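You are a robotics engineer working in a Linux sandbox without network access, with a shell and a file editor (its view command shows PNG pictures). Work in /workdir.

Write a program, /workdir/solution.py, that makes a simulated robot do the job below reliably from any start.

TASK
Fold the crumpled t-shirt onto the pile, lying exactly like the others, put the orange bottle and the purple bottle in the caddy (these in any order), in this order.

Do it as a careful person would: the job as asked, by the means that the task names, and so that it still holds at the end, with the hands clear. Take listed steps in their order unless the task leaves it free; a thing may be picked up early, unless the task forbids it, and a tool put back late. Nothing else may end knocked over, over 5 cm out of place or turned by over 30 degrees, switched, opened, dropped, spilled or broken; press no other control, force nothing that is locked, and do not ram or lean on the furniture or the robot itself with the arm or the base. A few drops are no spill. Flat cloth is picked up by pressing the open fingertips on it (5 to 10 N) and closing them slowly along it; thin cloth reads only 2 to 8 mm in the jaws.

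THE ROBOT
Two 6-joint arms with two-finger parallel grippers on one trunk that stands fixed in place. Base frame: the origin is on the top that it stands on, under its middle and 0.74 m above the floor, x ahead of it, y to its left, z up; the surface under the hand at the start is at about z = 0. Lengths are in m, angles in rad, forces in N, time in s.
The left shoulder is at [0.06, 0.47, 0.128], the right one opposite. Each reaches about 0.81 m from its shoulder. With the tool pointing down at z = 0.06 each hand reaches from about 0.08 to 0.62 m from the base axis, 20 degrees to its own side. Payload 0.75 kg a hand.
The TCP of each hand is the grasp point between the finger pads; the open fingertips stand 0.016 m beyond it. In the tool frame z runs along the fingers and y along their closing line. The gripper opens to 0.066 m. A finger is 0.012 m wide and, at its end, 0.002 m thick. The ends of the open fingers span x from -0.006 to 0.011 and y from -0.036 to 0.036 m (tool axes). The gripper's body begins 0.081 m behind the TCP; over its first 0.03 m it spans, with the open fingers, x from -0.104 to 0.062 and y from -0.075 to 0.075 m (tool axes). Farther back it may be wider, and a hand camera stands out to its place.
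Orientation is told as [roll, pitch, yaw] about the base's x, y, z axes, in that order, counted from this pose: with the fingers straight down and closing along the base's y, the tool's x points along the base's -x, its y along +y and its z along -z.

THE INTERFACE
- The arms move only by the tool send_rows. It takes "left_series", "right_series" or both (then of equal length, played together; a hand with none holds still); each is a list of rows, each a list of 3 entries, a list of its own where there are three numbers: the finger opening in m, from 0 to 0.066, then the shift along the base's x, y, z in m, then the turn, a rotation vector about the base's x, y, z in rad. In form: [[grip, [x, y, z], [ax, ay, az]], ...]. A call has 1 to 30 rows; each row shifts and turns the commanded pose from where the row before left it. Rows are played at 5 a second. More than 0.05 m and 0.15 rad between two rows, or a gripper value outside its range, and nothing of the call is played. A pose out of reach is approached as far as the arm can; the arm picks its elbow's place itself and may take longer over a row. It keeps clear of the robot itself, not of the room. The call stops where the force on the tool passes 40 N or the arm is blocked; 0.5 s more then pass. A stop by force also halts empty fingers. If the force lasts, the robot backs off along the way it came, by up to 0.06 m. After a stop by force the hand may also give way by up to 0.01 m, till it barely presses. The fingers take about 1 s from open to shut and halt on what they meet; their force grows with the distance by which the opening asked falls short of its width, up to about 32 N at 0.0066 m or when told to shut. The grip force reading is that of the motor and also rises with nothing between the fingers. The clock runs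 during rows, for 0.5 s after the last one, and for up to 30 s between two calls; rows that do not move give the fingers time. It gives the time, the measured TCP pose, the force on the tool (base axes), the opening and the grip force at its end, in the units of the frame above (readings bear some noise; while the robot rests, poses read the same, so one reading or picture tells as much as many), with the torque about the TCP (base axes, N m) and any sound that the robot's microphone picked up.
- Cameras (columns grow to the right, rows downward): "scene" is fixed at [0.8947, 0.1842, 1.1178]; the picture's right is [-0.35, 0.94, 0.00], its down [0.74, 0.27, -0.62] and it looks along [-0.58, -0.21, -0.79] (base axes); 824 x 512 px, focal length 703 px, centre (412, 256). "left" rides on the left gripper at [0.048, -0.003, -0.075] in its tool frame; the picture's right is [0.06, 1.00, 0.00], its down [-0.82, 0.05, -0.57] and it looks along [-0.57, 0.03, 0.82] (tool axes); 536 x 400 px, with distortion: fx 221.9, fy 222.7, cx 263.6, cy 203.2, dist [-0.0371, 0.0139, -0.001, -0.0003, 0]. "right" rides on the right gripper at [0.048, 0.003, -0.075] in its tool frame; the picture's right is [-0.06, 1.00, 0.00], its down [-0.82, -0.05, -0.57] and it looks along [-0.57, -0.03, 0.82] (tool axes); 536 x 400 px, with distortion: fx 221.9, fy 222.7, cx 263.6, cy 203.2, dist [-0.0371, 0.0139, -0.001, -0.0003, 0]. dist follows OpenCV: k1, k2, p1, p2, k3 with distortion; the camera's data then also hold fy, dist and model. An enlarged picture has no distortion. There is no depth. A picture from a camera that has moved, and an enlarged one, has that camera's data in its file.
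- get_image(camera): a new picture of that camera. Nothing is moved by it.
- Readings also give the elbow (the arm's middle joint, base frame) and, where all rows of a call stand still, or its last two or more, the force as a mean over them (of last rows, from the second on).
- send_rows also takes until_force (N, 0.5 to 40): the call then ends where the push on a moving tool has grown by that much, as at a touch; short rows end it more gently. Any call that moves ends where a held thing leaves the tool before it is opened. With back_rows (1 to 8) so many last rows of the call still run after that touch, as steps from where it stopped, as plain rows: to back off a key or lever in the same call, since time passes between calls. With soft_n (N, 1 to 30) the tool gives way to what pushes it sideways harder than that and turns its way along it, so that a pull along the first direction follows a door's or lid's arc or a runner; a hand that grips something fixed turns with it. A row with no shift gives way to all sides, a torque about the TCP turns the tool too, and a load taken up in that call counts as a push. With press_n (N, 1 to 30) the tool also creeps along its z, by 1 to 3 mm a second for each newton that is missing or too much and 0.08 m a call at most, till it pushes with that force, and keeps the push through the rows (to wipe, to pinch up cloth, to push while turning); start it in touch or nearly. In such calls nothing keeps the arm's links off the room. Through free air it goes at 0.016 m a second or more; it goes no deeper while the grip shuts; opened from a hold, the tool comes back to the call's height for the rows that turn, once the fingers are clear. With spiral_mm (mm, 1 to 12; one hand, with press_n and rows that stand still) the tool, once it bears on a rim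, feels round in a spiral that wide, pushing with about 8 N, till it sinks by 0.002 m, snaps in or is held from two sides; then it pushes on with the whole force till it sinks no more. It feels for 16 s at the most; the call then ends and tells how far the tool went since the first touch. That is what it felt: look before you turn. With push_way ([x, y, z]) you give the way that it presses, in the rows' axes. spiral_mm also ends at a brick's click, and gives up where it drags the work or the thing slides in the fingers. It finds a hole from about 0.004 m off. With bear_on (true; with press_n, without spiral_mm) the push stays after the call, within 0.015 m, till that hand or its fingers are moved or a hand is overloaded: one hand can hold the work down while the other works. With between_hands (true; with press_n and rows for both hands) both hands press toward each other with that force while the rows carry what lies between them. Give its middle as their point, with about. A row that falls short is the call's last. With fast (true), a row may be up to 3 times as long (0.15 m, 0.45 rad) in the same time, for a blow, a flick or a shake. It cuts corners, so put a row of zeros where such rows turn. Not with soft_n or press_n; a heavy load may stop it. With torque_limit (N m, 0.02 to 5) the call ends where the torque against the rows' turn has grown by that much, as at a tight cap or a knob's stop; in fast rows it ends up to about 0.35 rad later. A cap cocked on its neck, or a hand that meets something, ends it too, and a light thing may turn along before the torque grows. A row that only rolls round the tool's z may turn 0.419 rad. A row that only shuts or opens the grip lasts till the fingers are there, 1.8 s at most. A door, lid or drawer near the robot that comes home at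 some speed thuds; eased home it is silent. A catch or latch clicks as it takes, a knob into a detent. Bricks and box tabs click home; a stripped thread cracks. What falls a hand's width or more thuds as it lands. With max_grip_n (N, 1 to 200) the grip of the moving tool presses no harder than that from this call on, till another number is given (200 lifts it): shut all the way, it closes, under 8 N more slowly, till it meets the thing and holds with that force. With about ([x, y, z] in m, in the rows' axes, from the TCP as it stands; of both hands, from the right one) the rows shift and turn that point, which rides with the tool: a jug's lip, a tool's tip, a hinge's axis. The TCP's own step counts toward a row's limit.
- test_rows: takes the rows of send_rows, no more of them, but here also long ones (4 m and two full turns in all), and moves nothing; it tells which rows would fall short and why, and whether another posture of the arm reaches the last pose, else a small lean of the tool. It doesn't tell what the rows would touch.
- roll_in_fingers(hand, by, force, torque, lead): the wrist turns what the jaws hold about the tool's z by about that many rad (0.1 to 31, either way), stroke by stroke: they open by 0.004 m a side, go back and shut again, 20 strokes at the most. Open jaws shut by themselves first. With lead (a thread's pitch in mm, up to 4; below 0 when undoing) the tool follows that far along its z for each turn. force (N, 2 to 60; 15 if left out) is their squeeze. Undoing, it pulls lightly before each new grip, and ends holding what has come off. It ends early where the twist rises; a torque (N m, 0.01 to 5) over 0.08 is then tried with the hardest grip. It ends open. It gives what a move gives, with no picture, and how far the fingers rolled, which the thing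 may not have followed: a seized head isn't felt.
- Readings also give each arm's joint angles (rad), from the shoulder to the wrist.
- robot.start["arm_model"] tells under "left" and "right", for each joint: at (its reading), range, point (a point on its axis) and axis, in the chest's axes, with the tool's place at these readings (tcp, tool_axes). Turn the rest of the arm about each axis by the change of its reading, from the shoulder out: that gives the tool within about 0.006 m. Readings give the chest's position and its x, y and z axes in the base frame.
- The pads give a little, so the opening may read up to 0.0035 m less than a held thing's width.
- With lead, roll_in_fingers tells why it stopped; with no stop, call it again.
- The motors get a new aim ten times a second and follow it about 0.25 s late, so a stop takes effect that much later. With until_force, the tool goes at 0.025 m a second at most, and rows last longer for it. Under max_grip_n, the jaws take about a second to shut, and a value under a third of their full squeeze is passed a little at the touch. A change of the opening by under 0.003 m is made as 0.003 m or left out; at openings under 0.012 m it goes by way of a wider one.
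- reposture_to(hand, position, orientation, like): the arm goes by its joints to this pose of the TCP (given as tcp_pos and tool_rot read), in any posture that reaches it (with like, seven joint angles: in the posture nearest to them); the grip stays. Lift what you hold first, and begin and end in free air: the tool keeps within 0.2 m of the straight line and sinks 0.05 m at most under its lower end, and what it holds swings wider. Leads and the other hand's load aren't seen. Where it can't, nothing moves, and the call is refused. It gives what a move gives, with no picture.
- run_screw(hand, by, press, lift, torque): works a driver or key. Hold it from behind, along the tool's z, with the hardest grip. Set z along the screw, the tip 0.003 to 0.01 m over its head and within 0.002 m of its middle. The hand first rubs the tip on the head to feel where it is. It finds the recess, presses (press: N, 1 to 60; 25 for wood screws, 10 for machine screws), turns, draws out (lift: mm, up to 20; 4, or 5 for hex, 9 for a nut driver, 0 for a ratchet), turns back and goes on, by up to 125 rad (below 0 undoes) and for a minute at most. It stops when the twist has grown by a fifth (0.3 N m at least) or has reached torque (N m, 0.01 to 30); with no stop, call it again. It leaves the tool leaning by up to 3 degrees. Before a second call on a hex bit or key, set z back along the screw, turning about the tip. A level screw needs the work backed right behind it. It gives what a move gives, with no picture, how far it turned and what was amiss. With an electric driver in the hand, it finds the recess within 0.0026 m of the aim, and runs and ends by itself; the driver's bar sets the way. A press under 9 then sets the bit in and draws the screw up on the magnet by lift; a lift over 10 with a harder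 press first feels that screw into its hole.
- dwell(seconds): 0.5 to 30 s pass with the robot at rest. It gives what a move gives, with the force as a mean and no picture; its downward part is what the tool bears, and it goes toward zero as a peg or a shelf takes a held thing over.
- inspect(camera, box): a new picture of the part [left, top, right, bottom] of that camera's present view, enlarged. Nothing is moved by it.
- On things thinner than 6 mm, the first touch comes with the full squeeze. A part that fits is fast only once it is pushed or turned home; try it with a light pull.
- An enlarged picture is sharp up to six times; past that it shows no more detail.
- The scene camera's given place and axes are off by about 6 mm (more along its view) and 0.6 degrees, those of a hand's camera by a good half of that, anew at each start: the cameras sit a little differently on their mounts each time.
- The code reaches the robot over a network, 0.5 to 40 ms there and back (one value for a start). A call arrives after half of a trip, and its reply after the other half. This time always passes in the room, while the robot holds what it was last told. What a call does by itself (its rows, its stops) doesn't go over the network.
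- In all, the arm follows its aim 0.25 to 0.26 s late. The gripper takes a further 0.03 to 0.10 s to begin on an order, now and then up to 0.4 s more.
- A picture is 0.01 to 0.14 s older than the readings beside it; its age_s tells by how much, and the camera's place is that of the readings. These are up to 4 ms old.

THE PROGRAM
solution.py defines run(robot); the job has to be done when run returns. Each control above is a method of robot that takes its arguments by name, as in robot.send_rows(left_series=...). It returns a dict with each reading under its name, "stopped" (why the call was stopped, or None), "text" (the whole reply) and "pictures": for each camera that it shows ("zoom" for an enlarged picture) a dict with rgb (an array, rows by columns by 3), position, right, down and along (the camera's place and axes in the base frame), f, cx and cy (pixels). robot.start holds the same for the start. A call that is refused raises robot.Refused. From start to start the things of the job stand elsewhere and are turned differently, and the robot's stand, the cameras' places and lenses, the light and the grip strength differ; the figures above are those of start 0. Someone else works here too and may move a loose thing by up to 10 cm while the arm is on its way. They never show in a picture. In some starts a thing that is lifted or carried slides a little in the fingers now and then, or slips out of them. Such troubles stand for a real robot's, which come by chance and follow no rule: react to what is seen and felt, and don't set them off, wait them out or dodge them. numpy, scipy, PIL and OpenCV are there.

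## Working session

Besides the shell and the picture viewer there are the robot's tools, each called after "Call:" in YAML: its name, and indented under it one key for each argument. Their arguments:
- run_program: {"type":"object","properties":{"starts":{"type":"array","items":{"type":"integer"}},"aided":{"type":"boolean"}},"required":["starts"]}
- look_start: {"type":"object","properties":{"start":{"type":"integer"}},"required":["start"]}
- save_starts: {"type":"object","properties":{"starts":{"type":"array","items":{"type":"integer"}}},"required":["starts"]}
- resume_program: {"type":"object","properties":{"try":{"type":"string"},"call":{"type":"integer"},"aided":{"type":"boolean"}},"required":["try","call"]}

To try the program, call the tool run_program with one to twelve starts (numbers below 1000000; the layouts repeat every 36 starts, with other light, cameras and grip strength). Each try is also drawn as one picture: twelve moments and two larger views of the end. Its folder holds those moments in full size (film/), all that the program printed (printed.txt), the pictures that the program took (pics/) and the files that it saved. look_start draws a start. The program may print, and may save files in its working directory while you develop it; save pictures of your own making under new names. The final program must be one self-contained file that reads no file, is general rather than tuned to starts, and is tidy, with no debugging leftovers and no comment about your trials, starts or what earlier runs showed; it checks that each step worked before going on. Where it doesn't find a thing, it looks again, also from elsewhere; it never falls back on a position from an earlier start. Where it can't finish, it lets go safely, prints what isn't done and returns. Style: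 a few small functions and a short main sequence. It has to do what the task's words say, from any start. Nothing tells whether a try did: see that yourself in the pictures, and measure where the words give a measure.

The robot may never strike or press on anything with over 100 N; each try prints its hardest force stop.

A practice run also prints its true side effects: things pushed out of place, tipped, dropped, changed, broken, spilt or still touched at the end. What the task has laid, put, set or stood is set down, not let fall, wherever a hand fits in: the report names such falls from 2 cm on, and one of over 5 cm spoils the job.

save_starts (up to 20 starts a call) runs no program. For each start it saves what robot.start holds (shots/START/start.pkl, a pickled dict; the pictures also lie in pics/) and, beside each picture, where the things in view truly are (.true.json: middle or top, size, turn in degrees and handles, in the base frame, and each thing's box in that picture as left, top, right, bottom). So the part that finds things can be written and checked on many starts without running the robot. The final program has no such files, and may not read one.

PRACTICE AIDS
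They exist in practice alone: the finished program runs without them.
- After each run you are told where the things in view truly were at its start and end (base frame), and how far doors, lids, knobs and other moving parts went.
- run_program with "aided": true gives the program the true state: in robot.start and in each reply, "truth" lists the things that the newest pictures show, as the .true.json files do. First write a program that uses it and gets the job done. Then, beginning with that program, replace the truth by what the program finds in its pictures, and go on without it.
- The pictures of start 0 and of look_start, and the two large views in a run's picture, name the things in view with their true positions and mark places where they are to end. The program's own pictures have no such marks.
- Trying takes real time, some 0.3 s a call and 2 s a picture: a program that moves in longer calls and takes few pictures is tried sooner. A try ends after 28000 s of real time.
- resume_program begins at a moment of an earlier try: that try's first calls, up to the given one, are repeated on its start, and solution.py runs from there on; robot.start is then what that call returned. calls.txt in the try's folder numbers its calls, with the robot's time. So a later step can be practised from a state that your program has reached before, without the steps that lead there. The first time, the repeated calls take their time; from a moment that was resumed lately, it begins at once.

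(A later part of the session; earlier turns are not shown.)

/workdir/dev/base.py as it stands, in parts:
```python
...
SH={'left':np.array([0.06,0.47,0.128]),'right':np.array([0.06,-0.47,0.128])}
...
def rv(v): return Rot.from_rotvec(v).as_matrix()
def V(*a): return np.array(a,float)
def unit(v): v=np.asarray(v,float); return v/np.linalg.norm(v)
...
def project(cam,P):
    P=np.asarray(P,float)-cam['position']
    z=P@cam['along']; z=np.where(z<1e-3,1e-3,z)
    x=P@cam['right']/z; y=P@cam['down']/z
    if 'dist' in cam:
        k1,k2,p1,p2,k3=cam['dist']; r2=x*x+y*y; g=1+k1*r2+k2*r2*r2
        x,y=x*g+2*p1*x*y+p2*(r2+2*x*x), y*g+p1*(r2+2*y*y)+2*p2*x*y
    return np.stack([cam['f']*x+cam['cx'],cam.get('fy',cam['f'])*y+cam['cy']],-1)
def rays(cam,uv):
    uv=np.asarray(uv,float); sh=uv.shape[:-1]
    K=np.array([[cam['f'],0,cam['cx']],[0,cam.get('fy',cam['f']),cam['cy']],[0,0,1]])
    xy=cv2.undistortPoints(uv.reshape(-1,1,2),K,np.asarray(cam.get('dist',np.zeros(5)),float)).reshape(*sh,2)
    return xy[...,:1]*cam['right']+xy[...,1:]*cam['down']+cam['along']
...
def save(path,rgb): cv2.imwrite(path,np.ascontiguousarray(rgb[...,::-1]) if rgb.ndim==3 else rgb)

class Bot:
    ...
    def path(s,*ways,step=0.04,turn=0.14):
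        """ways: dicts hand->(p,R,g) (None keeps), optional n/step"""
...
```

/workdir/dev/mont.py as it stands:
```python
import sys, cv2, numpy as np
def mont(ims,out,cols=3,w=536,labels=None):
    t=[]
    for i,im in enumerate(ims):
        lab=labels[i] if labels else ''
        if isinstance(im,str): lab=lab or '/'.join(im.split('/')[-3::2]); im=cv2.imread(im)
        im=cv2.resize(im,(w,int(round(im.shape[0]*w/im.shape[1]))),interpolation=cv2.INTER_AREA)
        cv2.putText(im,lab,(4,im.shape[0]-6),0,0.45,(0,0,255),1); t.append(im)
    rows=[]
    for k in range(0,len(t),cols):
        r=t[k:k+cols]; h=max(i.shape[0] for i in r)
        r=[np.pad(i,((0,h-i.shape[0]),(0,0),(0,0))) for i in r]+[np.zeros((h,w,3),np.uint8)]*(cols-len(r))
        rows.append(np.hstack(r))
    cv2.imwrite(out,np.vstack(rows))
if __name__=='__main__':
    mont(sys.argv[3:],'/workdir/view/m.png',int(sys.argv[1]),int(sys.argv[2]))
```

Call:
run_program:
  starts: [1,9]
  aided: true

```text
start 1: the program ran to its end; ended at 36 s after 45 calls; force stops 0; side effects: none; picture: runs/008_start1/film.png
truly, at the start (base frame, m): painting t-shirt middle [0.272, 0.044, 0.032], its own corners (two of the hem, then the upper outer ends) [[0.349, 0.064, 0.001], [0.279, 0.042, 0.001], [0.205, 0.133, 0.001], [0.341, -0.021, 0.001]], the middle of its top edge [0.185, 0.051, 0.005], 20% lying open; orange bottle middle [0.444, -0.199, 0.044], turned 108.0 degrees; paint caddy top [0.286, -0.271, 0.004], turned -86.0 degrees; purple bottle middle [0.389, -0.338, 0.044], turned -79.0 degrees; folded t-shirt middle [0.35, 0.497, 0.039], turned 80.0 degrees; folded t-shirt middle [0.342, 0.503, 0.018], turned 79.0 degrees; shirt board middle [0.345, 0.495, 0.004], turned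 79.0 degrees; caddy middle [0.286, -0.271, 0.02], turned -86.0 degrees
truly, at the end (base frame, m): painting t-shirt middle [0.272, 0.044, 0.032], its own corners (two of the hem, then the upper outer ends) [[0.349, 0.064, 0.001], [0.279, 0.042, 0.001], [0.205, 0.133, 0.001], [0.341, -0.021, 0.001]], the middle of its top edge [0.185, 0.051, 0.005], 20% lying open; orange bottle middle [0.444, -0.199, 0.044], turned 108.0 degrees; paint caddy top [0.286, -0.271, 0.004], turned -86.0 degrees; purple bottle middle [0.389, -0.338, 0.044], turned -79.0 degrees; folded t-shirt middle [0.349, 0.512, 0.039], turned 81.0 degrees; folded t-shirt middle [0.341, 0.517, 0.018], turned 79.0 degrees; shirt board middle [0.344, 0.51, 0.004], turned 80.0 degrees; caddy middle [0.286, -0.271, 0.02], turned -86.0 degrees
, -2.1] g0.0659/0.0 | r [ 0.2973 -0.3021  0.3192] e[-3 -2 -1] F[-2.6, -1.6, -3.6] g0.0659/0.1 
[7]  t=5.2 w=8 | l [0.3478 0.3482 0.2018] e[-2 -2  2] F[1.0, -0.4, 1.5] g0.0659/0.0 | r [ 0.3482 -0.3498  0.2237] e[-2  0  4] F[0.4, -0.1, 2.1] g0.0659/0.0 
[10]  t=7.0 w=13 | l [0.2987 0.4483 0.15  ] e[-1 -2  0] F[3.9, 0.3, 1.0] g0.0659/0.1 | r [ 0.2993 -0.4494  0.1704] e[-1  1  0] F[4.7, -0.5, 1.1] g0.0659/0.1 
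[13]  t=8.8 w=16 | l [0.2467 0.3034 0.1487] e[-3  3 -1] F[-2.0, 1.7, -1.1] g0.0659/0.0 | r [ 0.2464 -0.304   0.1686] e[-4 -4 -1] F[-2.8, -2.1, -1.1] g0.0659/0.1 
[16]  t=11.8 w=20 | l [0.1987 0.2526 0.1952] e[-1  3 -5] F[-0.2, 0.6, -1.9] g0.0659/0.0 | r [ 0.1994 -0.2528  0.2152] e[-1 -3 -5] F[0.5, 0.1, -3.2] g0.0659/0.0 
[19]  t=14.0 w=24 | l [0.3478 0.2013 0.2459] e[-2  1 -4] F[-2.9, 2.9, -1.2] g0.0659/0.1 | r [ 0.3461 -0.2015  0.2664] e[-4 -2 -4] F[-3.3, -2.2, -2.1] g0.0659/0.0 
[22]  t=15.6 w=27 | l [0.4455 0.2511 0.1466] e[-5  1 -3] F[-3.8, 1.7, -1.1] g0.0659/0.1 | r [ 0.4451 -0.2529  0.1658] e[-5 -3 -4] F[-4.7, -2.3, -1.3] g0.0659/0.1 
[25]  t=17.4 w=31 | l [0.449  0.4001 0.1882] e[ -1   0 -12] F[0.9, 0.2, -1.5] g0.0659/0.2 | r [ 0.4488 -0.4014  0.2091] e[ -1  -1 -11] F[0.9, -0.2, -3.7] g0.0659/0.0 
[28]  t=19.7 w=35 | l [0.4016 0.4001 0.2923] e[ 2  0 -8] F[0.6, 0.6, -2.2] g0.0659/0.1 | r [ 0.4016 -0.4008  0.3129] e[ 2 -1 -7] F[1.5, -0.4, -1.2] g0.0659/0.0 
[31]  t=23.3 w=41 | l [0.3024 0.3004 0.3435] e[ 2  0 -6] F[0.0, 1.0, -2.5] g0.0659/0.1 | r [ 0.302  -0.2998  0.365 ] e[ 2  0 -5] F[0.0, 0.7, -2.1] g0.0659/0.1 
[34]  t=25.7 w=45 | l [0.25   0.3489 0.2518] e[ 0 -1  2] F[0.5, -0.8, 0.9] g0.0659/0.0 | r [ 0.2501 -0.3502  0.2727] e[0 0 3] F[0.4, -0.7, 1.0] g0.0659/0.1 
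[37]  t=27.5 w=49 | l [0.2996 0.4685 0.2957] e[ 0 -1 -4] F[-0.5, -0.6, -1.8] g0.0659/0.0 | r [ 0.2988 -0.4698  0.3175] e[-1  0 -3] F[-0.9, 0.5, -3.2] g0.0659/0.0 
[40]  t=29.3 w=52 | l [0.3489 0.4993 0.1206] e[-1 -1  1] F[0.7, -0.9, 1.9] g0.0659/0.1 | r [ 0.3473 -0.5001  0.1423] e[-3  0  2] F[-1.1, 0.4, 1.9] g0.0659/0.1 
[43]  t=33.2 w=57 | l [0.3586 0.3611 0.0212] e[-1  1  1] F[1.6, -0.6, 1.3] g0.0/19.6 | r [ 0.3467 -0.4999  0.14  ] e[-3  0  0] F[0.8, 1.2, 1.3] g0.0659/0.0 
[44]  t=35.3 w=60 | l [0.357  0.397  0.0168] e[-3 -3 -4] F[3.6, -2.5, -0.9] g0.0/19.4 | r [ 0.3465 -0.4999  0.1397] e[-4  0  0] F[1.2, -0.2, 1.9] g0.0659/0.0 
[45]  t=36.4 w=62 | l [0.355  0.3631 0.0914] e[-5  3 -9] F[0.8, 0.0, -2.8] g0.0/19.5 | r [ 0.3464 -0.4999  0.1396] e[-4  0  0] F[0.9, 0.4, 0.6] g0.0659/0.0

start 9: the program ran to its end; ended at 31 s after 42 calls; force stops 0; side effects: none; picture: runs/008_start9/film.png
truly, at the start (base frame, m): painting t-shirt middle [0.367, 0.071, 0.032], its own corners (two of the hem, then the upper outer ends) [[0.442, 0.099, 0.001], [0.375, 0.07, 0.001], [0.29, 0.152, 0.001], [0.443, 0.014, 0.001]], the middle of its top edge [0.28, 0.068, 0.005], 20% lying open; orange bottle middle [0.437, -0.28, 0.044], turned 154.0 degrees; paint caddy top [0.255, -0.269, 0.004], turned 130.0 degrees; purple bottle middle [0.432, -0.368, 0.044], turned 93.0 degrees; caddy middle [0.255, -0.269, 0.02], turned 130.0 degrees
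truly, at the end (base frame, m): painting t-shirt middle [0.367, 0.071, 0.032], its own corners (two of the hem, then the upper outer ends) [[0.442, 0.099, 0.001], [0.375, 0.07, 0.001], [0.29, 0.152, 0.001], [0.443, 0.014, 0.001]], the middle of its top edge [0.28, 0.068, 0.005], 20% lying open; orange bottle middle [0.437, -0.28, 0.044], turned 154.0 degrees; paint caddy top [0.255, -0.269, 0.004], turned 130.0 degrees; purple bottle middle [0.432, -0.368, 0.044], turned 93.0 degrees; folded t-shirt middle [0.31, 0.427, 0.039], turned 81.0 degrees; folded t-shirt middle [0.303, 0.432, 0.018], turned 79.0 degrees; shirt board middle [0.306, 0.424, 0.004], turned 80.0 degrees; caddy middle [0.255, -0.269, 0.02], turned 130.0 degrees
[1]  t=3.0 w=2 | l [0.2999 0.4704 0.3037] e[0 0 4] F[0.0, -1.2, -2.2] g0.066/0.0 | r [ 0.3019 -0.4693  0.32  ] e[2 1 0] F[3.0, 1.4, 1.3] g0.066/0.1 
[4]  t=4.9 w=6 | l [0.2968 0.3019 0.3058] e[-3  2  6] F[-2.1, 1.3, -1.9] g0.066/0.1 | r [ 0.2975 -0.3014  0.3196] e[-3 -1  0] F[-3.2, -1.9, -2.8] g0.066/0.0 
[7]  t=6.7 w=10 | l [0.3488 0.3513 0.2091] e[-1  1  9] F[1.0, -0.3, 2.2] g0.066/0.1 | r [ 0.3487 -0.3488  0.2225] e[-1  1  3] F[0.3, 1.0, 1.3] g0.066/0.0 
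[10]  t=8.5 w=15 | l [0.2986 0.4506 0.1567] e[-1  1  7] F[3.5, -1.1, 1.1] g0.066/0.0 | r [ 0.3004 -0.4486  0.1705] e[0 1 1] F[4.1, 0.0, 1.5] g0.066/0.2 
[13]  t=10.3 w=18 | l [0.2466 0.3046 0.1552] e[-3  5  5] F[-1.5, 1.8, -1.5] g0.066/0.0 | r [ 0.2457 -0.3046  0.1688] e[-4 -5 -1] F[-2.4, -2.4, -1.7] g0.066/0.0 
[16]  t=13.3 w=22 | l [0.1999 0.2534 0.203 ] e[0 3 3] F[0.4, -1.0, -1.8] g0.066/0.0 | r [ 0.1987 -0.2519  0.2162] e[-1 -2 -4] F[0.0, 0.7, -2.3] g0.066/0.2 
[19]  t=15.5 w=26 | l [0.3467 0.2031 0.2529] e[-3  3  3] F[-2.3, 2.0, -2.4] g0.066/0.1 | r [ 0.3459 -0.2015  0.2663] e[-4 -2 -4] F[-2.6, -2.5, -1.8] g0.066/0.1 
[22]  t=17.2 w=30 | l [0.4449 0.2534 0.1534] e[-5  3  3] F[-4.0, 2.5, -1.5] g0.066/0.0 | r [ 0.4449 -0.252   0.1678] e[-5 -2 -2] F[-4.1, -2.9, -1.1] g0.066/0.0 
[25]  t=19.0 w=33 | l [0.4484 0.4015 0.1985] e[-2  2 -2] F[-0.4, -0.5, -2.1] g0.066/0.0 | r [ 0.449  -0.4009  0.2106] e[-1 -1 -9] F[-0.5, -0.2, -2.8] g0.066/0.1 
[28]  t=21.2 w=37 | l [0.4017 0.4014 0.2989] e[ 2  1 -1] F[0.5, 0.0, -3.3] g0.066/0.0 | r [ 0.4021 -0.4003  0.3122] e[ 2  0 -8] F[1.2, 0.0, -2.1] g0.066/0.1 
[31]  t=24.8 w=43 | l [0.3024 0.3016 0.3508] e[2 2 1] F[0.7, -0.4, -2.2] g0.066/0.0 | r [ 0.3028 -0.3002  0.3647] e[ 3  0 -5] F[0.4, 0.7, -2.2] g0.066/0.0 
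[34]  t=27.2 w=48 | l [0.2508 0.3513 0.2589] e[1 1 9] F[-0.6, 0.4, 0.2] g0.066/0.0 | r [ 0.2502 -0.3493  0.2725] e[0 1 3] F[0.4, 1.5, 0.9] g0.066/0.0 
[37]  t=29.0 w=52 | l [0.2975 0.4707 0.3041] e[-3  1  4] F[-1.7, 0.0, -1.6] g0.066/0.1 | r [ 0.2994 -0.4697  0.3163] e[-1  0 -4] F[0.3, -1.0, -1.6] g0.066/0.1 
[40]  t=30.9 w=55 | l [0.3496 0.5012 0.1295] e[ 0  1 10] F[-0.1, 0.0, 2.5] g0.066/0.1 | r [ 0.3482 -0.4989  0.1428] e[-2  1  3] F[0.8, 0.0, 2.0] g0.066/0.1
```

```bash
cd /workdir; ls -ld --time-style=full-iso runs/00[89]*/solution.py runs/00[89]*/film.png; tail -n 3 runs/008_start1/printed.txt; python3 dev/mont.py 5 320 $(ls runs/008_start1/pics/*left.png | tail -14) $(ls runs/008_start1/pics/*right.png | tail -6)
```

```text
-rw-r--r-- 1 agent agent 1157267 1970-01-01 00:00:00.000000000 +0000 runs/008_start1/film.png
-rw-r--r-- 1 agent agent    7926 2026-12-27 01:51:42.079131731 +0000 runs/008_start1/solution.py
-rw-r--r-- 1 agent agent 1158926 1970-01-01 00:00:00.000000000 +0000 runs/008_start9/film.png
-rw-r--r-- 1 agent agent    7926 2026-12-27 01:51:41.086719101 +0000 runs/008_start9/solution.py
[43]  t=33.2 w=57 | l [0.3586 0.3611 0.0212] e[-1  1  1] F[1.6, -0.6, 1.3] g0.0/19.6 | r [ 0.3467 -0.4999  0.14  ] e[-3  0  0] F[0.8, 1.2, 1.3] g0.0659/0.0 
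[44]  t=35.3 w=60 | l [0.357  0.397  0.0168] e[-3 -3 -4] F[3.6, -2.5, -0.9] g0.0/19.4 | r [ 0.3465 -0.4999  0.1397] e[-4  0  0] F[1.2, -0.2, 1.9] g0.0659/0.0 
[45]  t=36.4 w=62 | l [0.355  0.3631 0.0914] e[-5  3 -9] F[0.8, 0.0, -2.8] g0.0/19.5 | r [ 0.3464 -0.4999  0.1396] e[-4  0  0] F[0.9, 0.4, 0.6] g0.0659/0.0 
```

View /workdir/view/m.png

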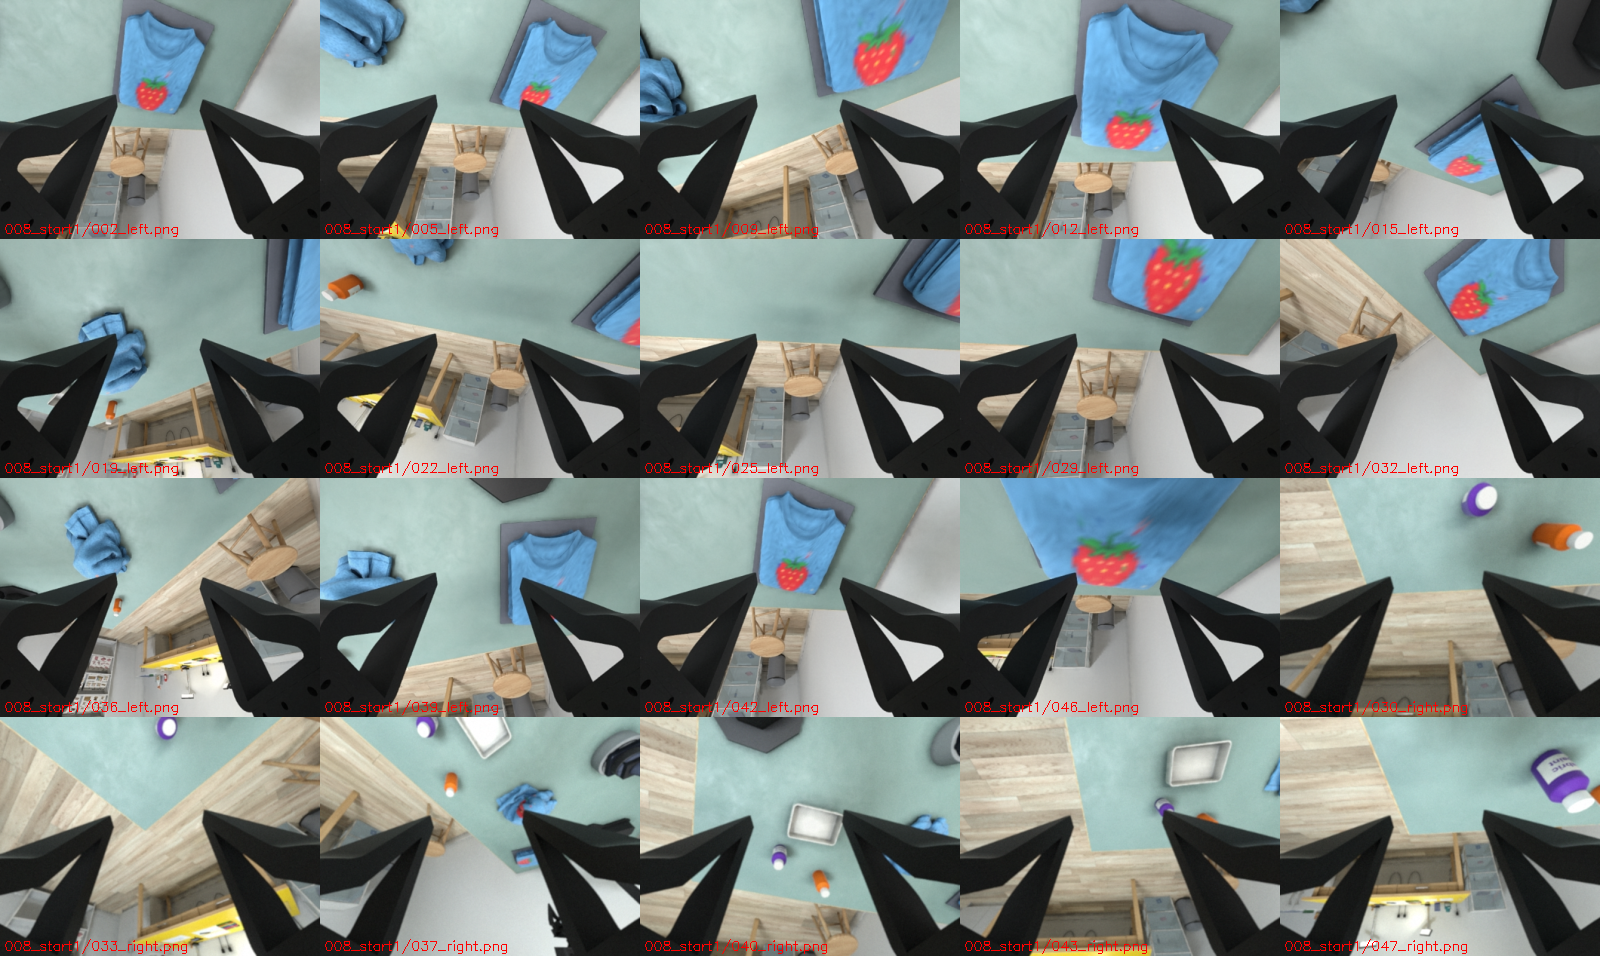

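```bash
cd /workdir; cat > dev/ba.py <<'E'
import sys; sys.path.insert(0,'/workdir/dev')
from base import *
from scipy.optimize import least_squares
def fk(m,q):
    R=np.eye(3); t=np.zeros(3)
    for a,p,ax,qq in zip(m['at'],m['point'],m['axis'],q):
        Rj=rv(np.array(ax)*(qq-a)); p=np.array(p)
        t=t+R@(p-Rj@p); R=R@Rj
    return R@m['tcp']+t+V(0,0,0.128), R@np.array(m['tool_axes']).T
def C(c): return np.stack([c['right'],c['down'],c['along']],1)
for run in sys.argv[1:]:
  out,model,truth=pickle.load(open(f'runs/{run}/views.pkl','rb'))
  for h in SH:
    vs=[v for v in out if v['h']==h]
    dark=np.max([v['cam']['rgb'].max(2) for v in vs],0)<110
    mask=(~cv2.dilate(dark.astype(np.uint8),np.ones((9,9))).astype(bool)).astype(np.uint8)*255
    save(f'view/mask_{h}.png',mask)
    sift=cv2.SIFT_create(contrastThreshold=0.015,enable_precise_upscale=True)
    F=[]
    for v in vs:
        k,d=sift.detectAndCompute(cv2.cvtColor(v['cam']['rgb'],cv2.COLOR_RGB2GRAY),mask)
        r=rays(v['cam'],np.array([x.pt for x in k]))@C(v['cam']); F.append((r/np.linalg.norm(r,axis=1,keepdims=True),d))
    I=[];J=[];A=[];B=[]
    for i in range(len(vs)):
        for j in range(i):
            if np.linalg.norm(vs[i]['p']-vs[j]['p'])<0.03: continue
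            ms=[a for a,b in cv2.BFMatcher().knnMatch(F[i][1],F[j][1],2) if a.distance<0.7*b.distance]
            for a in ms: I.append(i);J.append(j);A.append(F[i][0][a.queryIdx]);B.append(F[j][0][a.trainIdx])
    I,J,A,B=map(np.array,(I,J,A,B))
    def epi(P,R):
        a=np.einsum('nij,nj->ni',R[I],A); b=np.einsum('nij,nj->ni',R[J],B); t=P[J]-P[I]
        na=np.cross(t,a); nb=np.cross(t,b)
        return 222*np.sum(na*b,1)/np.sqrt(np.sum(na*na,1)+np.sum(nb*nb,1))
    P0=np.array([v['cam']['position'] for v in vs]); R0=np.array([C(v['cam']) for v in vs]); T=np.array([v['R'] for v in vs]); TP=np.array([v['p'] for v in vs])
    def m0(x): return P0,R0
    def m1(x):
        D=T@rv(x[:3])@T.transpose(0,2,1); return P0+T@x[3:6],D@R0
    def m2(x):
        P=[];R=[]
        for k,v in enumerate(vs):
            q=np.array(v['q']); p0,r0=fk(model[h],q); p1,r1=fk(model[h],q+np.insert(x[6:12],2,0)); D=r1@r0.T
            P.append(p1+D@(P0[k]-p0)+T[k]@x[3:6]); R.append(D@T[k]@rv(x[:3])@T[k].T@R0[k])
        return np.array(P),np.array(R)
    def m3(x):
        P,R=m1(x); y=x[6:].reshape(-1,6); return P+y[:,3:],Rot.from_rotvec(y[:,:3]).as_matrix()@R
    print(run,h,len(I),'matches; raw med',np.median(abs(epi(P0,R0))).round(2))
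    x1=np.zeros(6)
    for name,m,sig in(('tool',m1,[.05]*3+[.01]*3),('joints',m2,[.01]*3+[.004]*3+[.01,.01,.01,.05,.05,.05]),('free',m3,[.05]*3+[.01]*3+([.02]*3+[.003]*3)*len(vs))):
        sig=np.array(sig); x=np.zeros(len(sig))
        if name=='free': x[:6]=x1
        for fs in(4,1,0.5):
            x=least_squares(lambda x:np.r_[epi(*m(x)),0.3*x/sig],x,loss='cauchy',f_scale=fs,x_scale=sig,max_nfev=30).x
        if name=='tool': x1=x
        e=abs(epi(*m(x))); print('  ',name,'med',np.median(e).round(2),'<1px',np.mean(e<1).round(2),'rot',np.degrees(x[:3]).round(1),'tr',(x[3:6]*1000).round(1),np.degrees(x[6:12]).round(1) if name=='joints' else '')
        if name=='free':
            y=x[6:].reshape(-1,6); print('     per-view rot sd',np.degrees(y[:,:3]).std(0).round(2),'pos sd',(y[:,3:].std(0)*1000).round(1))
            if '-v' in os.environ.get('V',''): print(np.c_[np.degrees(y[:,:3]).round(1),(y[:,3:]*1000).round(1),np.bincount(np.r_[I,J][np.r_[e,e]<1],minlength=len(vs))])
E
V=-v python3 dev/ba.py 008_start1; python3 dev/ba.py 008_start9
```

```text
008_start1 left 2739 matches; raw med 4.16
   tool med 3.73 <1px 0.2 rot [-0.9 -0.6  0.3] tr [  8.   -6.8 -19.2] 
   joints med 0.37 <1px 0.65 rot [-0.3 -0.2 -0.2] tr [ 3.1 -2.3 -1.4] [-0.  -0.1 -0.1 -3.9 -1.7  3.2]
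   free med 0.39 <1px 0.66 rot [-3.  -2.1 -2.4] tr [1.1 0.6 1.1] 
     per-view rot sd [1.75 1.27 1.08] pos sd [4.1 3.4 8.2]
[[  1.1   0.4   1.    0.2  -0.2  -3.4 319. ]
 [ -0.8  -1.4   1.    2.5   0.4  -2.7 395. ]
 [  1.    0.2  -0.3   0.5   9.   -7.7 381. ]
 [  0.6   0.1  -0.9  -0.2   2.5   1.4 276. ]
 [ -5.4  -3.5   0.4  -1.2  -4.   27.4  54. ]
 [ -0.1  -0.3  -0.7   7.9  -0.3   9.   81. ]
 [ -1.1  -1.4  -0.8  -1.8  -1.4   4.4 259. ]
 [ -0.4  -1.2  -1.1 -11.8  -7.4   8.6 215. ]
 [  0.7  -0.2  -0.2  -4.2   0.7  -1.5 376. ]
 [ -0.2  -2.5   0.2   1.8   1.8  -2.9 260. ]
 [  2.5   0.9   0.9  -1.8  -0.9   1.  233. ]
 [  0.8   0.1   1.3   1.7  -0.5   4.9 330. ]
 [  1.    0.5   1.1   0.3   0.5  -1.2 331. ]
 [  0.8   1.   -2.7   0.4   0.7  -1.   96. ]]
008_start1 right 3418 matches; raw med 0.8
   tool med 0.75 <1px 0.58 rot [-0.1  0.1 -0.5] tr [-1.  -2.5  8.7] 
   joints med 0.36 <1px 0.69 rot [ 0.3 -0.2  0.2] tr [-1.8  1.1  5.2] [ 0.   0.2 -0.3  0.7  1.5 -0.9]
   free med 0.47 <1px 0.65 rot [0.8 0.1 3.6] tr [-0.3 22.   2.5] 
     per-view rot sd [1.75 0.81 0.73] pos sd [16.6 27.4 32.9]
[[  0.4  -0.4   0.  -24.    1.2  -0.9 544. ]
 [ -0.3  -0.1  -0.1  -9.7   9.   -2.3 578. ]
 [  0.3   0.1  -0.3   2.    2.5 -12.2 275. ]
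 [  1.5   0.8  -0.4   1.8 -14.9  14.3 505. ]
 [  0.4   2.1   0.4   1.1 -16.9  75.9  68. ]
 [ -5.3  -0.2   1.9  -3.8  -0.9  51.8  50. ]
 [ -0.1  -0.    0.9  -1.3 -43.2  35.3 326. ]
 [ -0.8   0.4  -0.6  17.3   1.6  -0.5 324. ]
 [ -0.2  -0.8  -0.1  -8.5  -1.5 -26.8 456. ]
 [ -2.9  -0.8  -1.2  42.9  89.7 -66.9 197. ]
 [  0.4  -0.9  -0.2   1.3   0.1  -1.3 171. ]
 [  1.9   1.3  -0.3  18.7  -3.4  23.5 362. ]
 [  0.5  -0.4   0.  -24.8  -1.7   1.1 512. ]
 [ -0.8   0.5  -1.    1.1   4.8   6.3  98. ]]
008_start9 left 2829 matches; raw med 3.36
   tool med 2.02 <1px 0.28 rot [ 2.6  0.3 -1.9] tr [ 2.3  7.5 -0.3] 
   joints med 0.28 <1px 0.7 rot [ 0.3 -0.   0.1] tr [ 5.6 -0.9 -4.8] [-0.1  0.1  0.3  2.3 -0.3 -0.1]
   free med 0.32 <1px 0.68 rot [ 1.4  0.1 -0.4] tr [ 5.1 -0.7 -0.8] 
     per-view rot sd [0.61 1.1  0.59] pos sd [ 2.8  2.9 11.4]
008_start9 right 3800 matches; raw med 7.22
   tool med 5.63 <1px 0.12 rot [ 2.6 -0.1 -8.6] tr [-10.1  39.   11.9] 
   joints med 0.38 <1px 0.66 rot [ 0.1 -0.1 -8.9] tr [-2.3 -7.8 -2.6] [ 0.2 -0.4 -0.3 -4.9  0.2  3.1]
   free med 0.44 <1px 0.65 rot [ 2.6 -0.1 -6.3] tr [-5.6 -4.8 -3.3] 
     per-view rot sd [1.69 2.34 1.34] pos sd [15.8 16.2 16.1]
```

```bash
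cd /workdir; cat >> dev/base.py <<'E'

def joint_axes(h,p,R):
    wrist=np.asarray(p)-0.2*R[:,2]; w=wrist-SH[h]; d=np.linalg.norm(w); r=np.hypot(*w[:2])
    el=np.arctan2(w[2],r)-np.arccos(np.clip((0.09+d*d-0.3058**2)/(0.6*d),-1,1))
    f=V(*(w[:2]/r*np.cos(el)),np.sin(el)); n=V(-w[1],w[0],0)/r
    return [(SH[h],V(0,0,1)),(SH[h],n),(wrist-0.3*f,n),(wrist,f),(wrist,unit(np.cross(f,R[:,2]))),(wrist,R[:,2])]
def deflect(h,p,R,dq):
    D=np.eye(3); t=np.zeros(3)
    for (c,a),q in zip(joint_axes(h,p,R),dq):
        J=rv(a*q); t=t+D@(c-J@c); D=D@J
    return D@p+t, D@R
def Cm(c): return np.stack([c['right'],c['down'],c['along']],1)
def true_cam(h,cam,p,R,x):
    p1,R1=deflect(h,p,R,x[:6]); A=R1@rv(x[6:9])@R.T@Cm(cam)
    return dict(cam,position=p1+R1@(R.T@(cam['position']-p)+x[9:12]),right=A[:,0],down=A[:,1],along=A[:,2])
E
cat > dev/cal.py <<'E'
from scipy.optimize import least_squares
def finger_mask(vs):
    dark=np.max([v['cam']['rgb'].max(2) for v in vs],0)<100
    return (cv2.dilate(dark.astype(np.uint8),np.ones((11,11)))==0).astype(np.uint8)
def calibrate(h,vs,sig=None,verbose=False):
    sift=cv2.SIFT_create(contrastThreshold=0.015,enable_precise_upscale=True); mask=finger_mask(vs); F=[]
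    for v in vs:
        k,d=sift.detectAndCompute(cv2.cvtColor(v['cam']['rgb'],cv2.COLOR_RGB2GRAY),mask)
        r=rays(v['cam'],np.array([x.pt for x in k]))@Cm(v['cam']); F.append((r/np.linalg.norm(r,axis=1,keepdims=True),d))
    M=[(i,j,*F[i][0][a.queryIdx],*F[j][0][a.trainIdx]) for i in range(len(vs)) for j in range(i) if np.linalg.norm(vs[i]['p']-vs[j]['p'])>0.03
       for a,b in cv2.BFMatcher().knnMatch(F[i][1],F[j][1],2) if a.distance<0.75*b.distance]
    M=np.array(M); I,J=M[:,0].astype(int),M[:,1].astype(int); A,B=M[:,2:5],M[:,5:]
    if sig is None: sig=np.array([.004]*3+[.05]*3+[.005]*3+[.002]*3)
    def epi(x):
        cs=[true_cam(h,v['cam'],v['p'],v['R'],x) for v in vs]; P=np.array([c['position'] for c in cs]); R=np.array([Cm(c) for c in cs])
        a=np.einsum('nij,nj->ni',R[I],A); b=np.einsum('nij,nj->ni',R[J],B); t=P[J]-P[I]
        na=np.cross(t,a); nb=np.cross(t,b)
        return 222*np.sum(na*b,1)/np.sqrt(np.sum(na*na,1)+np.sum(nb*nb,1))
    x=np.zeros(12)
    for fs in(8,4,2,1,0.7):
        e=epi(x); w=1/np.sqrt(1+(e/fs)**2)
        for it in range(3):
            x=least_squares(lambda x:np.r_[w*epi(x)/fs,3*x/sig],x,x_scale=sig,max_nfev=5).x
            e=epi(x); w=1/(1+(e/fs)**2)
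    if verbose: print(h,len(I),'med',np.median(abs(e)).round(2),'<1',np.mean(abs(e)<1).round(2),np.degrees(x[:9]).round(1),(x[9:]*1000).round(1))
    return x
E
cat > dev/caltest.py <<'E'
import sys; sys.path.insert(0,'/workdir/dev')
exec(open('/workdir/dev/base.py').read()); exec(open('/workdir/dev/cal.py').read())
from mont import mont
ims=[]
for run,extra in (('008_start1',None),('008_start9',[(0.306,0.424,80)])):
  out,model,truth=pickle.load(open(f'runs/{run}/views.pkl','rb'))
  for h in SH:
    vs=[v for v in out if v['h']==h]
    t=time.time(); x=calibrate(h,vs,verbose=True); print(time.time()-t)
    for sub in([0,1,6,10,11],[1,2,5,9,10],[0,1,2,3,4,5]):
        y=calibrate(h,[vs[i] for i in sub],verbose=True)
        print('     diff mm',[(1000*np.linalg.norm(deflect(h,v['p'],v['R'],x[:6])[0]-deflect(h,v['p'],v['R'],y[:6])[0])).round(1) for v in vs[:4]])
    T={t['name']:t for t in truth}
    pts=[V(*T[n]['centre'][:2],0.088) for n in('orange bottle','purple bottle')]
    c=T['caddy']; pts+=[V(*c['centre'][:2],0.04)+rv([0,0,np.radians(c['yaw'])])@V(.065*i,.0425*j,0) for i in(-1,1) for j in(-1,1)]
    bx,by,ba=extra[0] if extra else (*T['shirt board']['centre'][:2],T['shirt board']['yaw'])
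    pts+=[V(bx,by,0.008)+rv([0,0,np.radians(ba)])@V(.105*i,.13*j,0) for i in(-1,1) for j in(-1,1)]
    for k in (1,2,10,11):
        v=vs[k]; im=cv2.resize(v['cam']['rgb'][:260,:,::-1],None,fx=2,fy=2)
        for cam,col in((v['cam'],(0,0,255)),(true_cam(h,v['cam'],v['p'],v['R'],x),(0,255,255))):
            for u in project(cam,np.array(pts)):
                if abs(u).max()<2000: cv2.drawMarker(im,tuple(np.round(u*2+.5).astype(int)),col,0,14,1)
        ims.append(im)
mont([ims[i] for i in (0,2,4,7,8,11,12,15)],'view/m.png',2,800)
E
python3 dev/caltest.py
```

```text
left 3781 med 0.55 <1 0.58 [-0.  -0.  -0.   4.  -1.7 -3.5 -0.2 -0.1 -0. ] [ 2.4 -1.4 -1. ]
2.22517728805542
left 544 med 0.55 <1 0.61 [-0.  -0.  -0.   3.9 -1.9 -3.3 -0.1 -0.  -0. ] [ 0.6  0.4 -0.3]
     diff mm [np.float64(0.8), np.float64(0.8), np.float64(0.7), np.float64(0.6)]
left 467 med 0.76 <1 0.55 [ 0.  -0.  -0.   3.9 -1.6 -3.  -0.1  0.  -0. ] [ 0.8 -0.7  0.2]
     diff mm [np.float64(0.7), np.float64(0.7), np.float64(0.8), np.float64(0.8)]
left 599 med 0.43 <1 0.59 [ 0.  -0.  -0.   4.  -1.8 -3.4 -0.1  0.1 -0. ] [ 1.2 -1.1 -0.1]
     diff mm [np.float64(0.5), np.float64(0.5), np.float64(0.5), np.float64(0.4)]
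right 4700 med 0.52 <1 0.6 [ 0.   0.  -0.   0.7  1.4 -0.8  0.2 -0.2 -0. ] [-1.4  0.4  0.9]
2.343867063522339
right 693 med 0.34 <1 0.71 [-0.  -0.   0.   0.6  1.4 -0.9  0.1 -0.1 -0. ] [-0.7 -0.1  0.5]
     diff mm [np.float64(0.1), np.float64(0.2), np.float64(0.2), np.float64(0.2)]
right 374 med 1.38 <1 0.48 [-0.   0.   0.   0.6  1.2 -0.4  0.2 -0.1  0. ] [-0.6 -0.5  0.2]
     diff mm [np.float64(0.9), np.float64(0.9), np.float64(0.9), np.float64(0.9)]
right 734 med 0.38 <1 0.66 [ 0.   0.   0.   0.6  1.3 -0.3  0.2 -0.1 -0. ] [-0.7  0.   0.1]
     diff mm [np.float64(0.4), np.float64(0.4), np.float64(0.4), np.float64(0.4)]
left 3687 med 0.41 <1 0.63 [-0.   0.1  0.2 -2.4 -0.3  0.1  0.3 -0.   0. ] [ 5.3 -0.8 -2.8]
2.2941884994506836
left 586 med 0.4 <1 0.71 [ 0.  -0.  -0.  -2.2 -0.2 -0.   0.2  0.1  0. ] [ 1.2 -0.6 -1.4]
     diff mm [np.float64(1.8), np.float64(1.9), np.float64(2.1), np.float64(2.1)]
left 491 med 0.53 <1 0.63 [ 0.   0.   0.1 -2.4 -0.6 -0.4  0.3  0.1  0. ] [ 3.5 -1.7 -0.3]
     diff mm [np.float64(1.7), np.float64(1.7), np.float64(2.1), np.float64(2.1)]
left 697 med 0.32 <1 0.73 [ 0.   0.1  0.2 -2.4 -0.3  0.2  0.3  0.1  0. ] [ 4.  -1.4 -0.4]
     diff mm [np.float64(0.3), np.float64(0.3), np.float64(0.3), np.float64(0.3)]
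right 5211 med 0.55 <1 0.58 [-0.  -0.1 -0.1 -4.9 -0.2 -5.7  0.1 -0.1 -0.1] [-1.1 -0.1 -0.2]
3.0062777996063232
right 697 med 0.36 <1 0.67 [-0.  -0.  -0.  -4.9 -0.3 -5.6  0.1 -0.  -0.1] [-0.5  0.4  0.1]
     diff mm [np.float64(1.0), np.float64(1.0), np.float64(1.0), np.float64(0.9)]
right 412 med 2.86 <1 0.43 [ 0.  -0.  -0.  -4.9 -0.5 -5.1  0.1 -0.1 -0.1] [-0.4  0.1  0. ]
     diff mm [np.float64(1.7), np.float64(1.8), np.float64(1.6), np.float64(1.3)]
right 745 med 0.54 <1 0.58 [ 0.   0.  -0.  -5.  -0.3 -4.1  0.1 -0.1 -0. ] [-0.4 -0.2  0.1]
     diff mm [np.float64(1.3), np.float64(1.4), np.float64(1.4), np.float64(1.2)]
```

View /workdir/view/m.png

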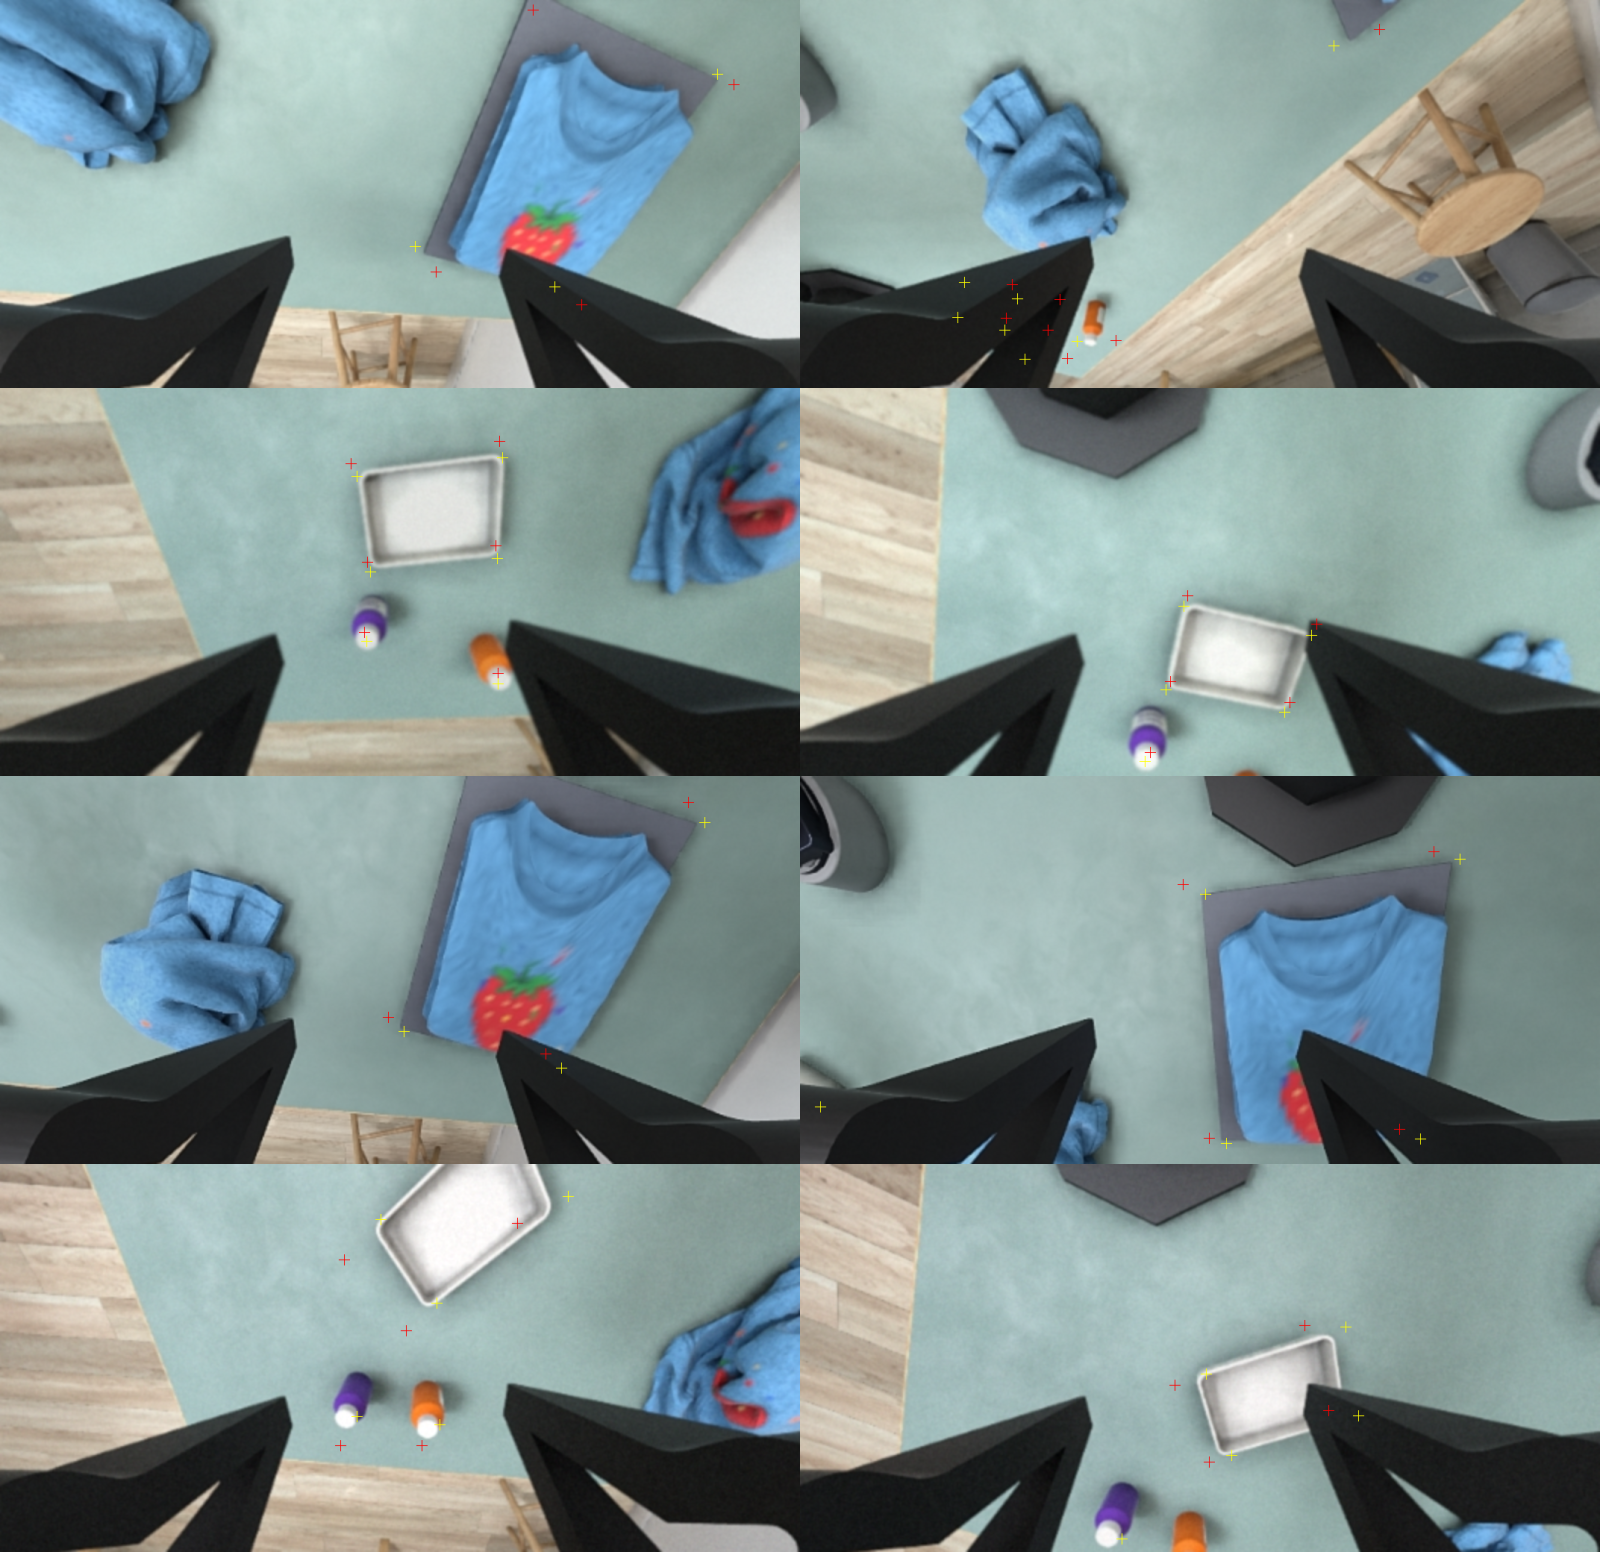

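```bash
cd /workdir; cat > dev/cal.py <<'E'
from scipy.optimize import least_squares
def finger_mask(vs):
    dark=np.max([v['cam']['rgb'].max(2) for v in vs],0)<100
    return (cv2.dilate(dark.astype(np.uint8),np.ones((11,11)))==0).astype(np.uint8)
def calibrate(vs,sig=None,verbose=False):
    sift=cv2.SIFT_create(contrastThreshold=0.015,enable_precise_upscale=True); F=[]
    mask={h:finger_mask([v for v in vs if v['h']==h]) for h in SH}
    for v in vs:
        k,d=sift.detectAndCompute(cv2.cvtColor(v['cam']['rgb'],cv2.COLOR_RGB2GRAY),mask[v['h']])
        r=rays(v['cam'],np.array([x.pt for x in k]))@Cm(v['cam']); F.append((r/np.linalg.norm(r,axis=1,keepdims=True),d))
    M=[(i,j,*F[i][0][a.queryIdx],*F[j][0][a.trainIdx]) for i in range(len(vs)) for j in range(i) if np.linalg.norm(vs[i]['p']-vs[j]['p'])>0.03
       for a,b in cv2.BFMatcher().knnMatch(F[i][1],F[j][1],2) if a.distance<0.75*b.distance]
    M=np.array(M); I,J=M[:,0].astype(int),M[:,1].astype(int); A,B=M[:,2:5],M[:,5:]
    if sig is None: sig=np.array([.02]*3+[.05]*3+[.006]*3+[.003]*3)
    sig=np.tile(sig,2); split=lambda x:dict(zip(SH,x.reshape(2,-1)))
    def epi(x):
        x=split(x)
        cs=[true_cam(v['h'],v['cam'],v['p'],v['R'],x[v['h']]) for v in vs]; P=np.array([c['position'] for c in cs]); R=np.array([Cm(c) for c in cs])
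        a=np.einsum('nij,nj->ni',R[I],A); b=np.einsum('nij,nj->ni',R[J],B); t=P[J]-P[I]
        na=np.cross(t,a); nb=np.cross(t,b)
        return 222*np.sum(na*b,1)/np.sqrt(np.sum(na*na,1)+np.sum(nb*nb,1))
    x=np.zeros(24)
    for fs in(12,8,5,3,2,1.5,1,1,1,1):
        w=1/(1+(epi(x)/fs)**2)
        x=least_squares(lambda x:np.r_[w*epi(x)/fs,1.5*x/sig],x,x_scale=sig,max_nfev=3).x
    if verbose:
        e=epi(x); cross=np.array([vs[i]['h']!=vs[j]['h'] for i,j in zip(I,J)])
        print(len(I),'med',np.median(abs(e)).round(2),'<1',np.mean(abs(e)<1).round(2),'cross inl',np.sum(cross&(abs(e)<1)),'of',cross.sum())
        for h,y in split(x).items(): print('   ',h,np.degrees(y[:9]).round(1),(y[9:]*1000).round(1),'tcp err',[((deflect(h,v['p'],v['R'],y[:6])[0]-v['p'])*1000).round().astype(int).tolist() for v in vs if v['h']==h][:4])
    return split(x)
E
cat > dev/caltest.py <<'E'
import sys; sys.path.insert(0,'/workdir/dev')
exec(open('/workdir/dev/base.py').read()); exec(open('/workdir/dev/cal.py').read())
from mont import mont
ims=[]
for run,extra in (('008_start1',None),('008_start9',[(0.306,0.424,80)])):
  out,model,truth=pickle.load(open(f'runs/{run}/views.pkl','rb'))
  t=time.time(); X=calibrate(out,verbose=True); print(time.time()-t)
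  for sub in([0,1,6,10,11],[1,2,5,9,10]): calibrate([out[2*i+k] for i in sub for k in(0,1)],verbose=True)
  for h in SH:
    vs=[v for v in out if v['h']==h]; x=X[h]
    T={t['name']:t for t in truth}
    pts=[V(*T[n]['centre'][:2],0.088) for n in('orange bottle','purple bottle')]
    c=T['caddy']; pts+=[V(*c['centre'][:2],0.04)+rv([0,0,np.radians(c['yaw'])])@V(.065*i,.0425*j,0) for i in(-1,1) for j in(-1,1)]
    bx,by,ba=extra[0] if extra else (*T['shirt board']['centre'][:2],T['shirt board']['yaw'])
    pts+=[V(bx,by,0.008)+rv([0,0,np.radians(ba)])@V(.105*i,.13*j,0) for i in(-1,1) for j in(-1,1)]
    for k in (1,2,10,11):
        v=vs[k]; im=cv2.resize(v['cam']['rgb'][:260,:,::-1],None,fx=2,fy=2)
        for cam,col in ((v['cam'],(0,0,255)),(true_cam(h,v['cam'],v['p'],v['R'],x),(0,255,255))):
            for u in project(cam,np.array(pts)):
                if abs(u).max()<2000: cv2.drawMarker(im,tuple(np.round(u*2+.5).astype(int)),col,0,14,1)
        ims.append(im)
mont([ims[i] for i in (0,4,11,12)],'view/m.png',2,700)
E
python3 dev/caltest.py
```

```text
12416 med 1.49 <1 0.47 cross inl 889 of 3935
    left [-1.7  0.1 -0.2  3.9 -1.7 -3.4 -0.3 -0.1 -0. ] [ 2.8 -1.8 -1.8] tcp err [[7, 6, 1], [8, 0, 1], [8, 1, 1], [7, 5, 1]]
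    right [-0.5 -0.  -0.1  0.7  1.5 -0.7  0.3 -0.2 -0. ] [-1.7  0.8  3.1] tcp err [[-5, 0, 1], [-4, -3, 1], [-4, -2, 1], [-5, 0, 1]]
6.617192983627319
1810 med 0.6 <1 0.57 cross inl 196 of 573
    left [-1.1 -0.1  0.   3.9 -1.5 -3.4 -0.2 -0.1 -0.1] [ 2.4  0.2 -0.7] tcp err [[5, 8, 1], [8, 3, 1], [7, 0, 3], [8, 4, 0]]
    right [-0.2 -0.1 -0.1  0.6  1.5 -0.9  0.2 -0.1 -0. ] [-1.8  0.3  1.7] tcp err [[-5, 1, 1], [-5, -2, 1], [-4, -3, 0], [-5, -1, 0]]
1415 med 4.78 <1 0.43 cross inl 165 of 574
    left [-1.  -0.1 -0.1  3.9 -1.5 -3.1 -0.2 -0.1 -0. ] [ 2.7 -1.7  0.3] tcp err [[9, 4, 2], [8, 5, 2], [10, 0, 2], [7, 6, 3]]
    right [ 0.1  0.2 -0.   0.7  1.2 -0.5  0.2 -0.1 -0. ] [-1.8 -0.4  0.4] tcp err [[-4, 0, -1], [-4, 1, -1], [-4, -2, -1], [-4, 2, -1]]
13322 med 1.56 <1 0.47 cross inl 946 of 4424
    left [ 0.7 -0.5  0.4 -2.3 -0.3  0.1  0.4 -0.1  0. ] [ 6.  -0.7 -4.1] tcp err [[-1, -5, 0], [-3, -3, 0], [-3, -3, 1], [-1, -5, 0]]
    right [ 1.8  0.2 -0.5 -4.9 -0.  -5.6  0.1  0.  -0.1] [-3.1 -0.3 -1. ] tcp err [[2, -9, 2], [5, -5, 2], [5, -6, 2], [4, -9, 2]]
7.227094650268555
1900 med 0.53 <1 0.57 cross inl 191 of 617
    left [ 0.1 -0.  -0.5 -2.3 -0.   0.1  0.3 -0.   0. ] [ 3.9 -0.4 -2.3] tcp err [[1, -7, 3], [-3, -6, 3], [-3, -6, 4], [-3, -6, 5]]
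    right [ 1.1 -0.2 -0.2 -4.9  0.1 -5.6  0.1 -0.1 -0.1] [-1.   1.  -0.7] tcp err [[0, -12, 2], [6, -9, 3], [6, -6, 3], [5, -10, 0]]
1514 med 2.15 <1 0.45 cross inl 179 of 611
    left [-0.  -0.5  0.5 -2.3 -0.5  0.   0.3  0.   0. ] [ 5.2 -1.2 -1.6] tcp err [[-6, -6, 0], [-4, -7, 0], [-7, -3, 0], [-3, -8, 0]]
    right [ 0.9  0.3 -0.4 -4.9  0.1 -5.9  0.1 -0.2 -0.1] [ 0.2  1.  -0.2] tcp err [[8, -9, 1], [6, -11, 1], [12, -6, 1], [4, -11, 1]]
```

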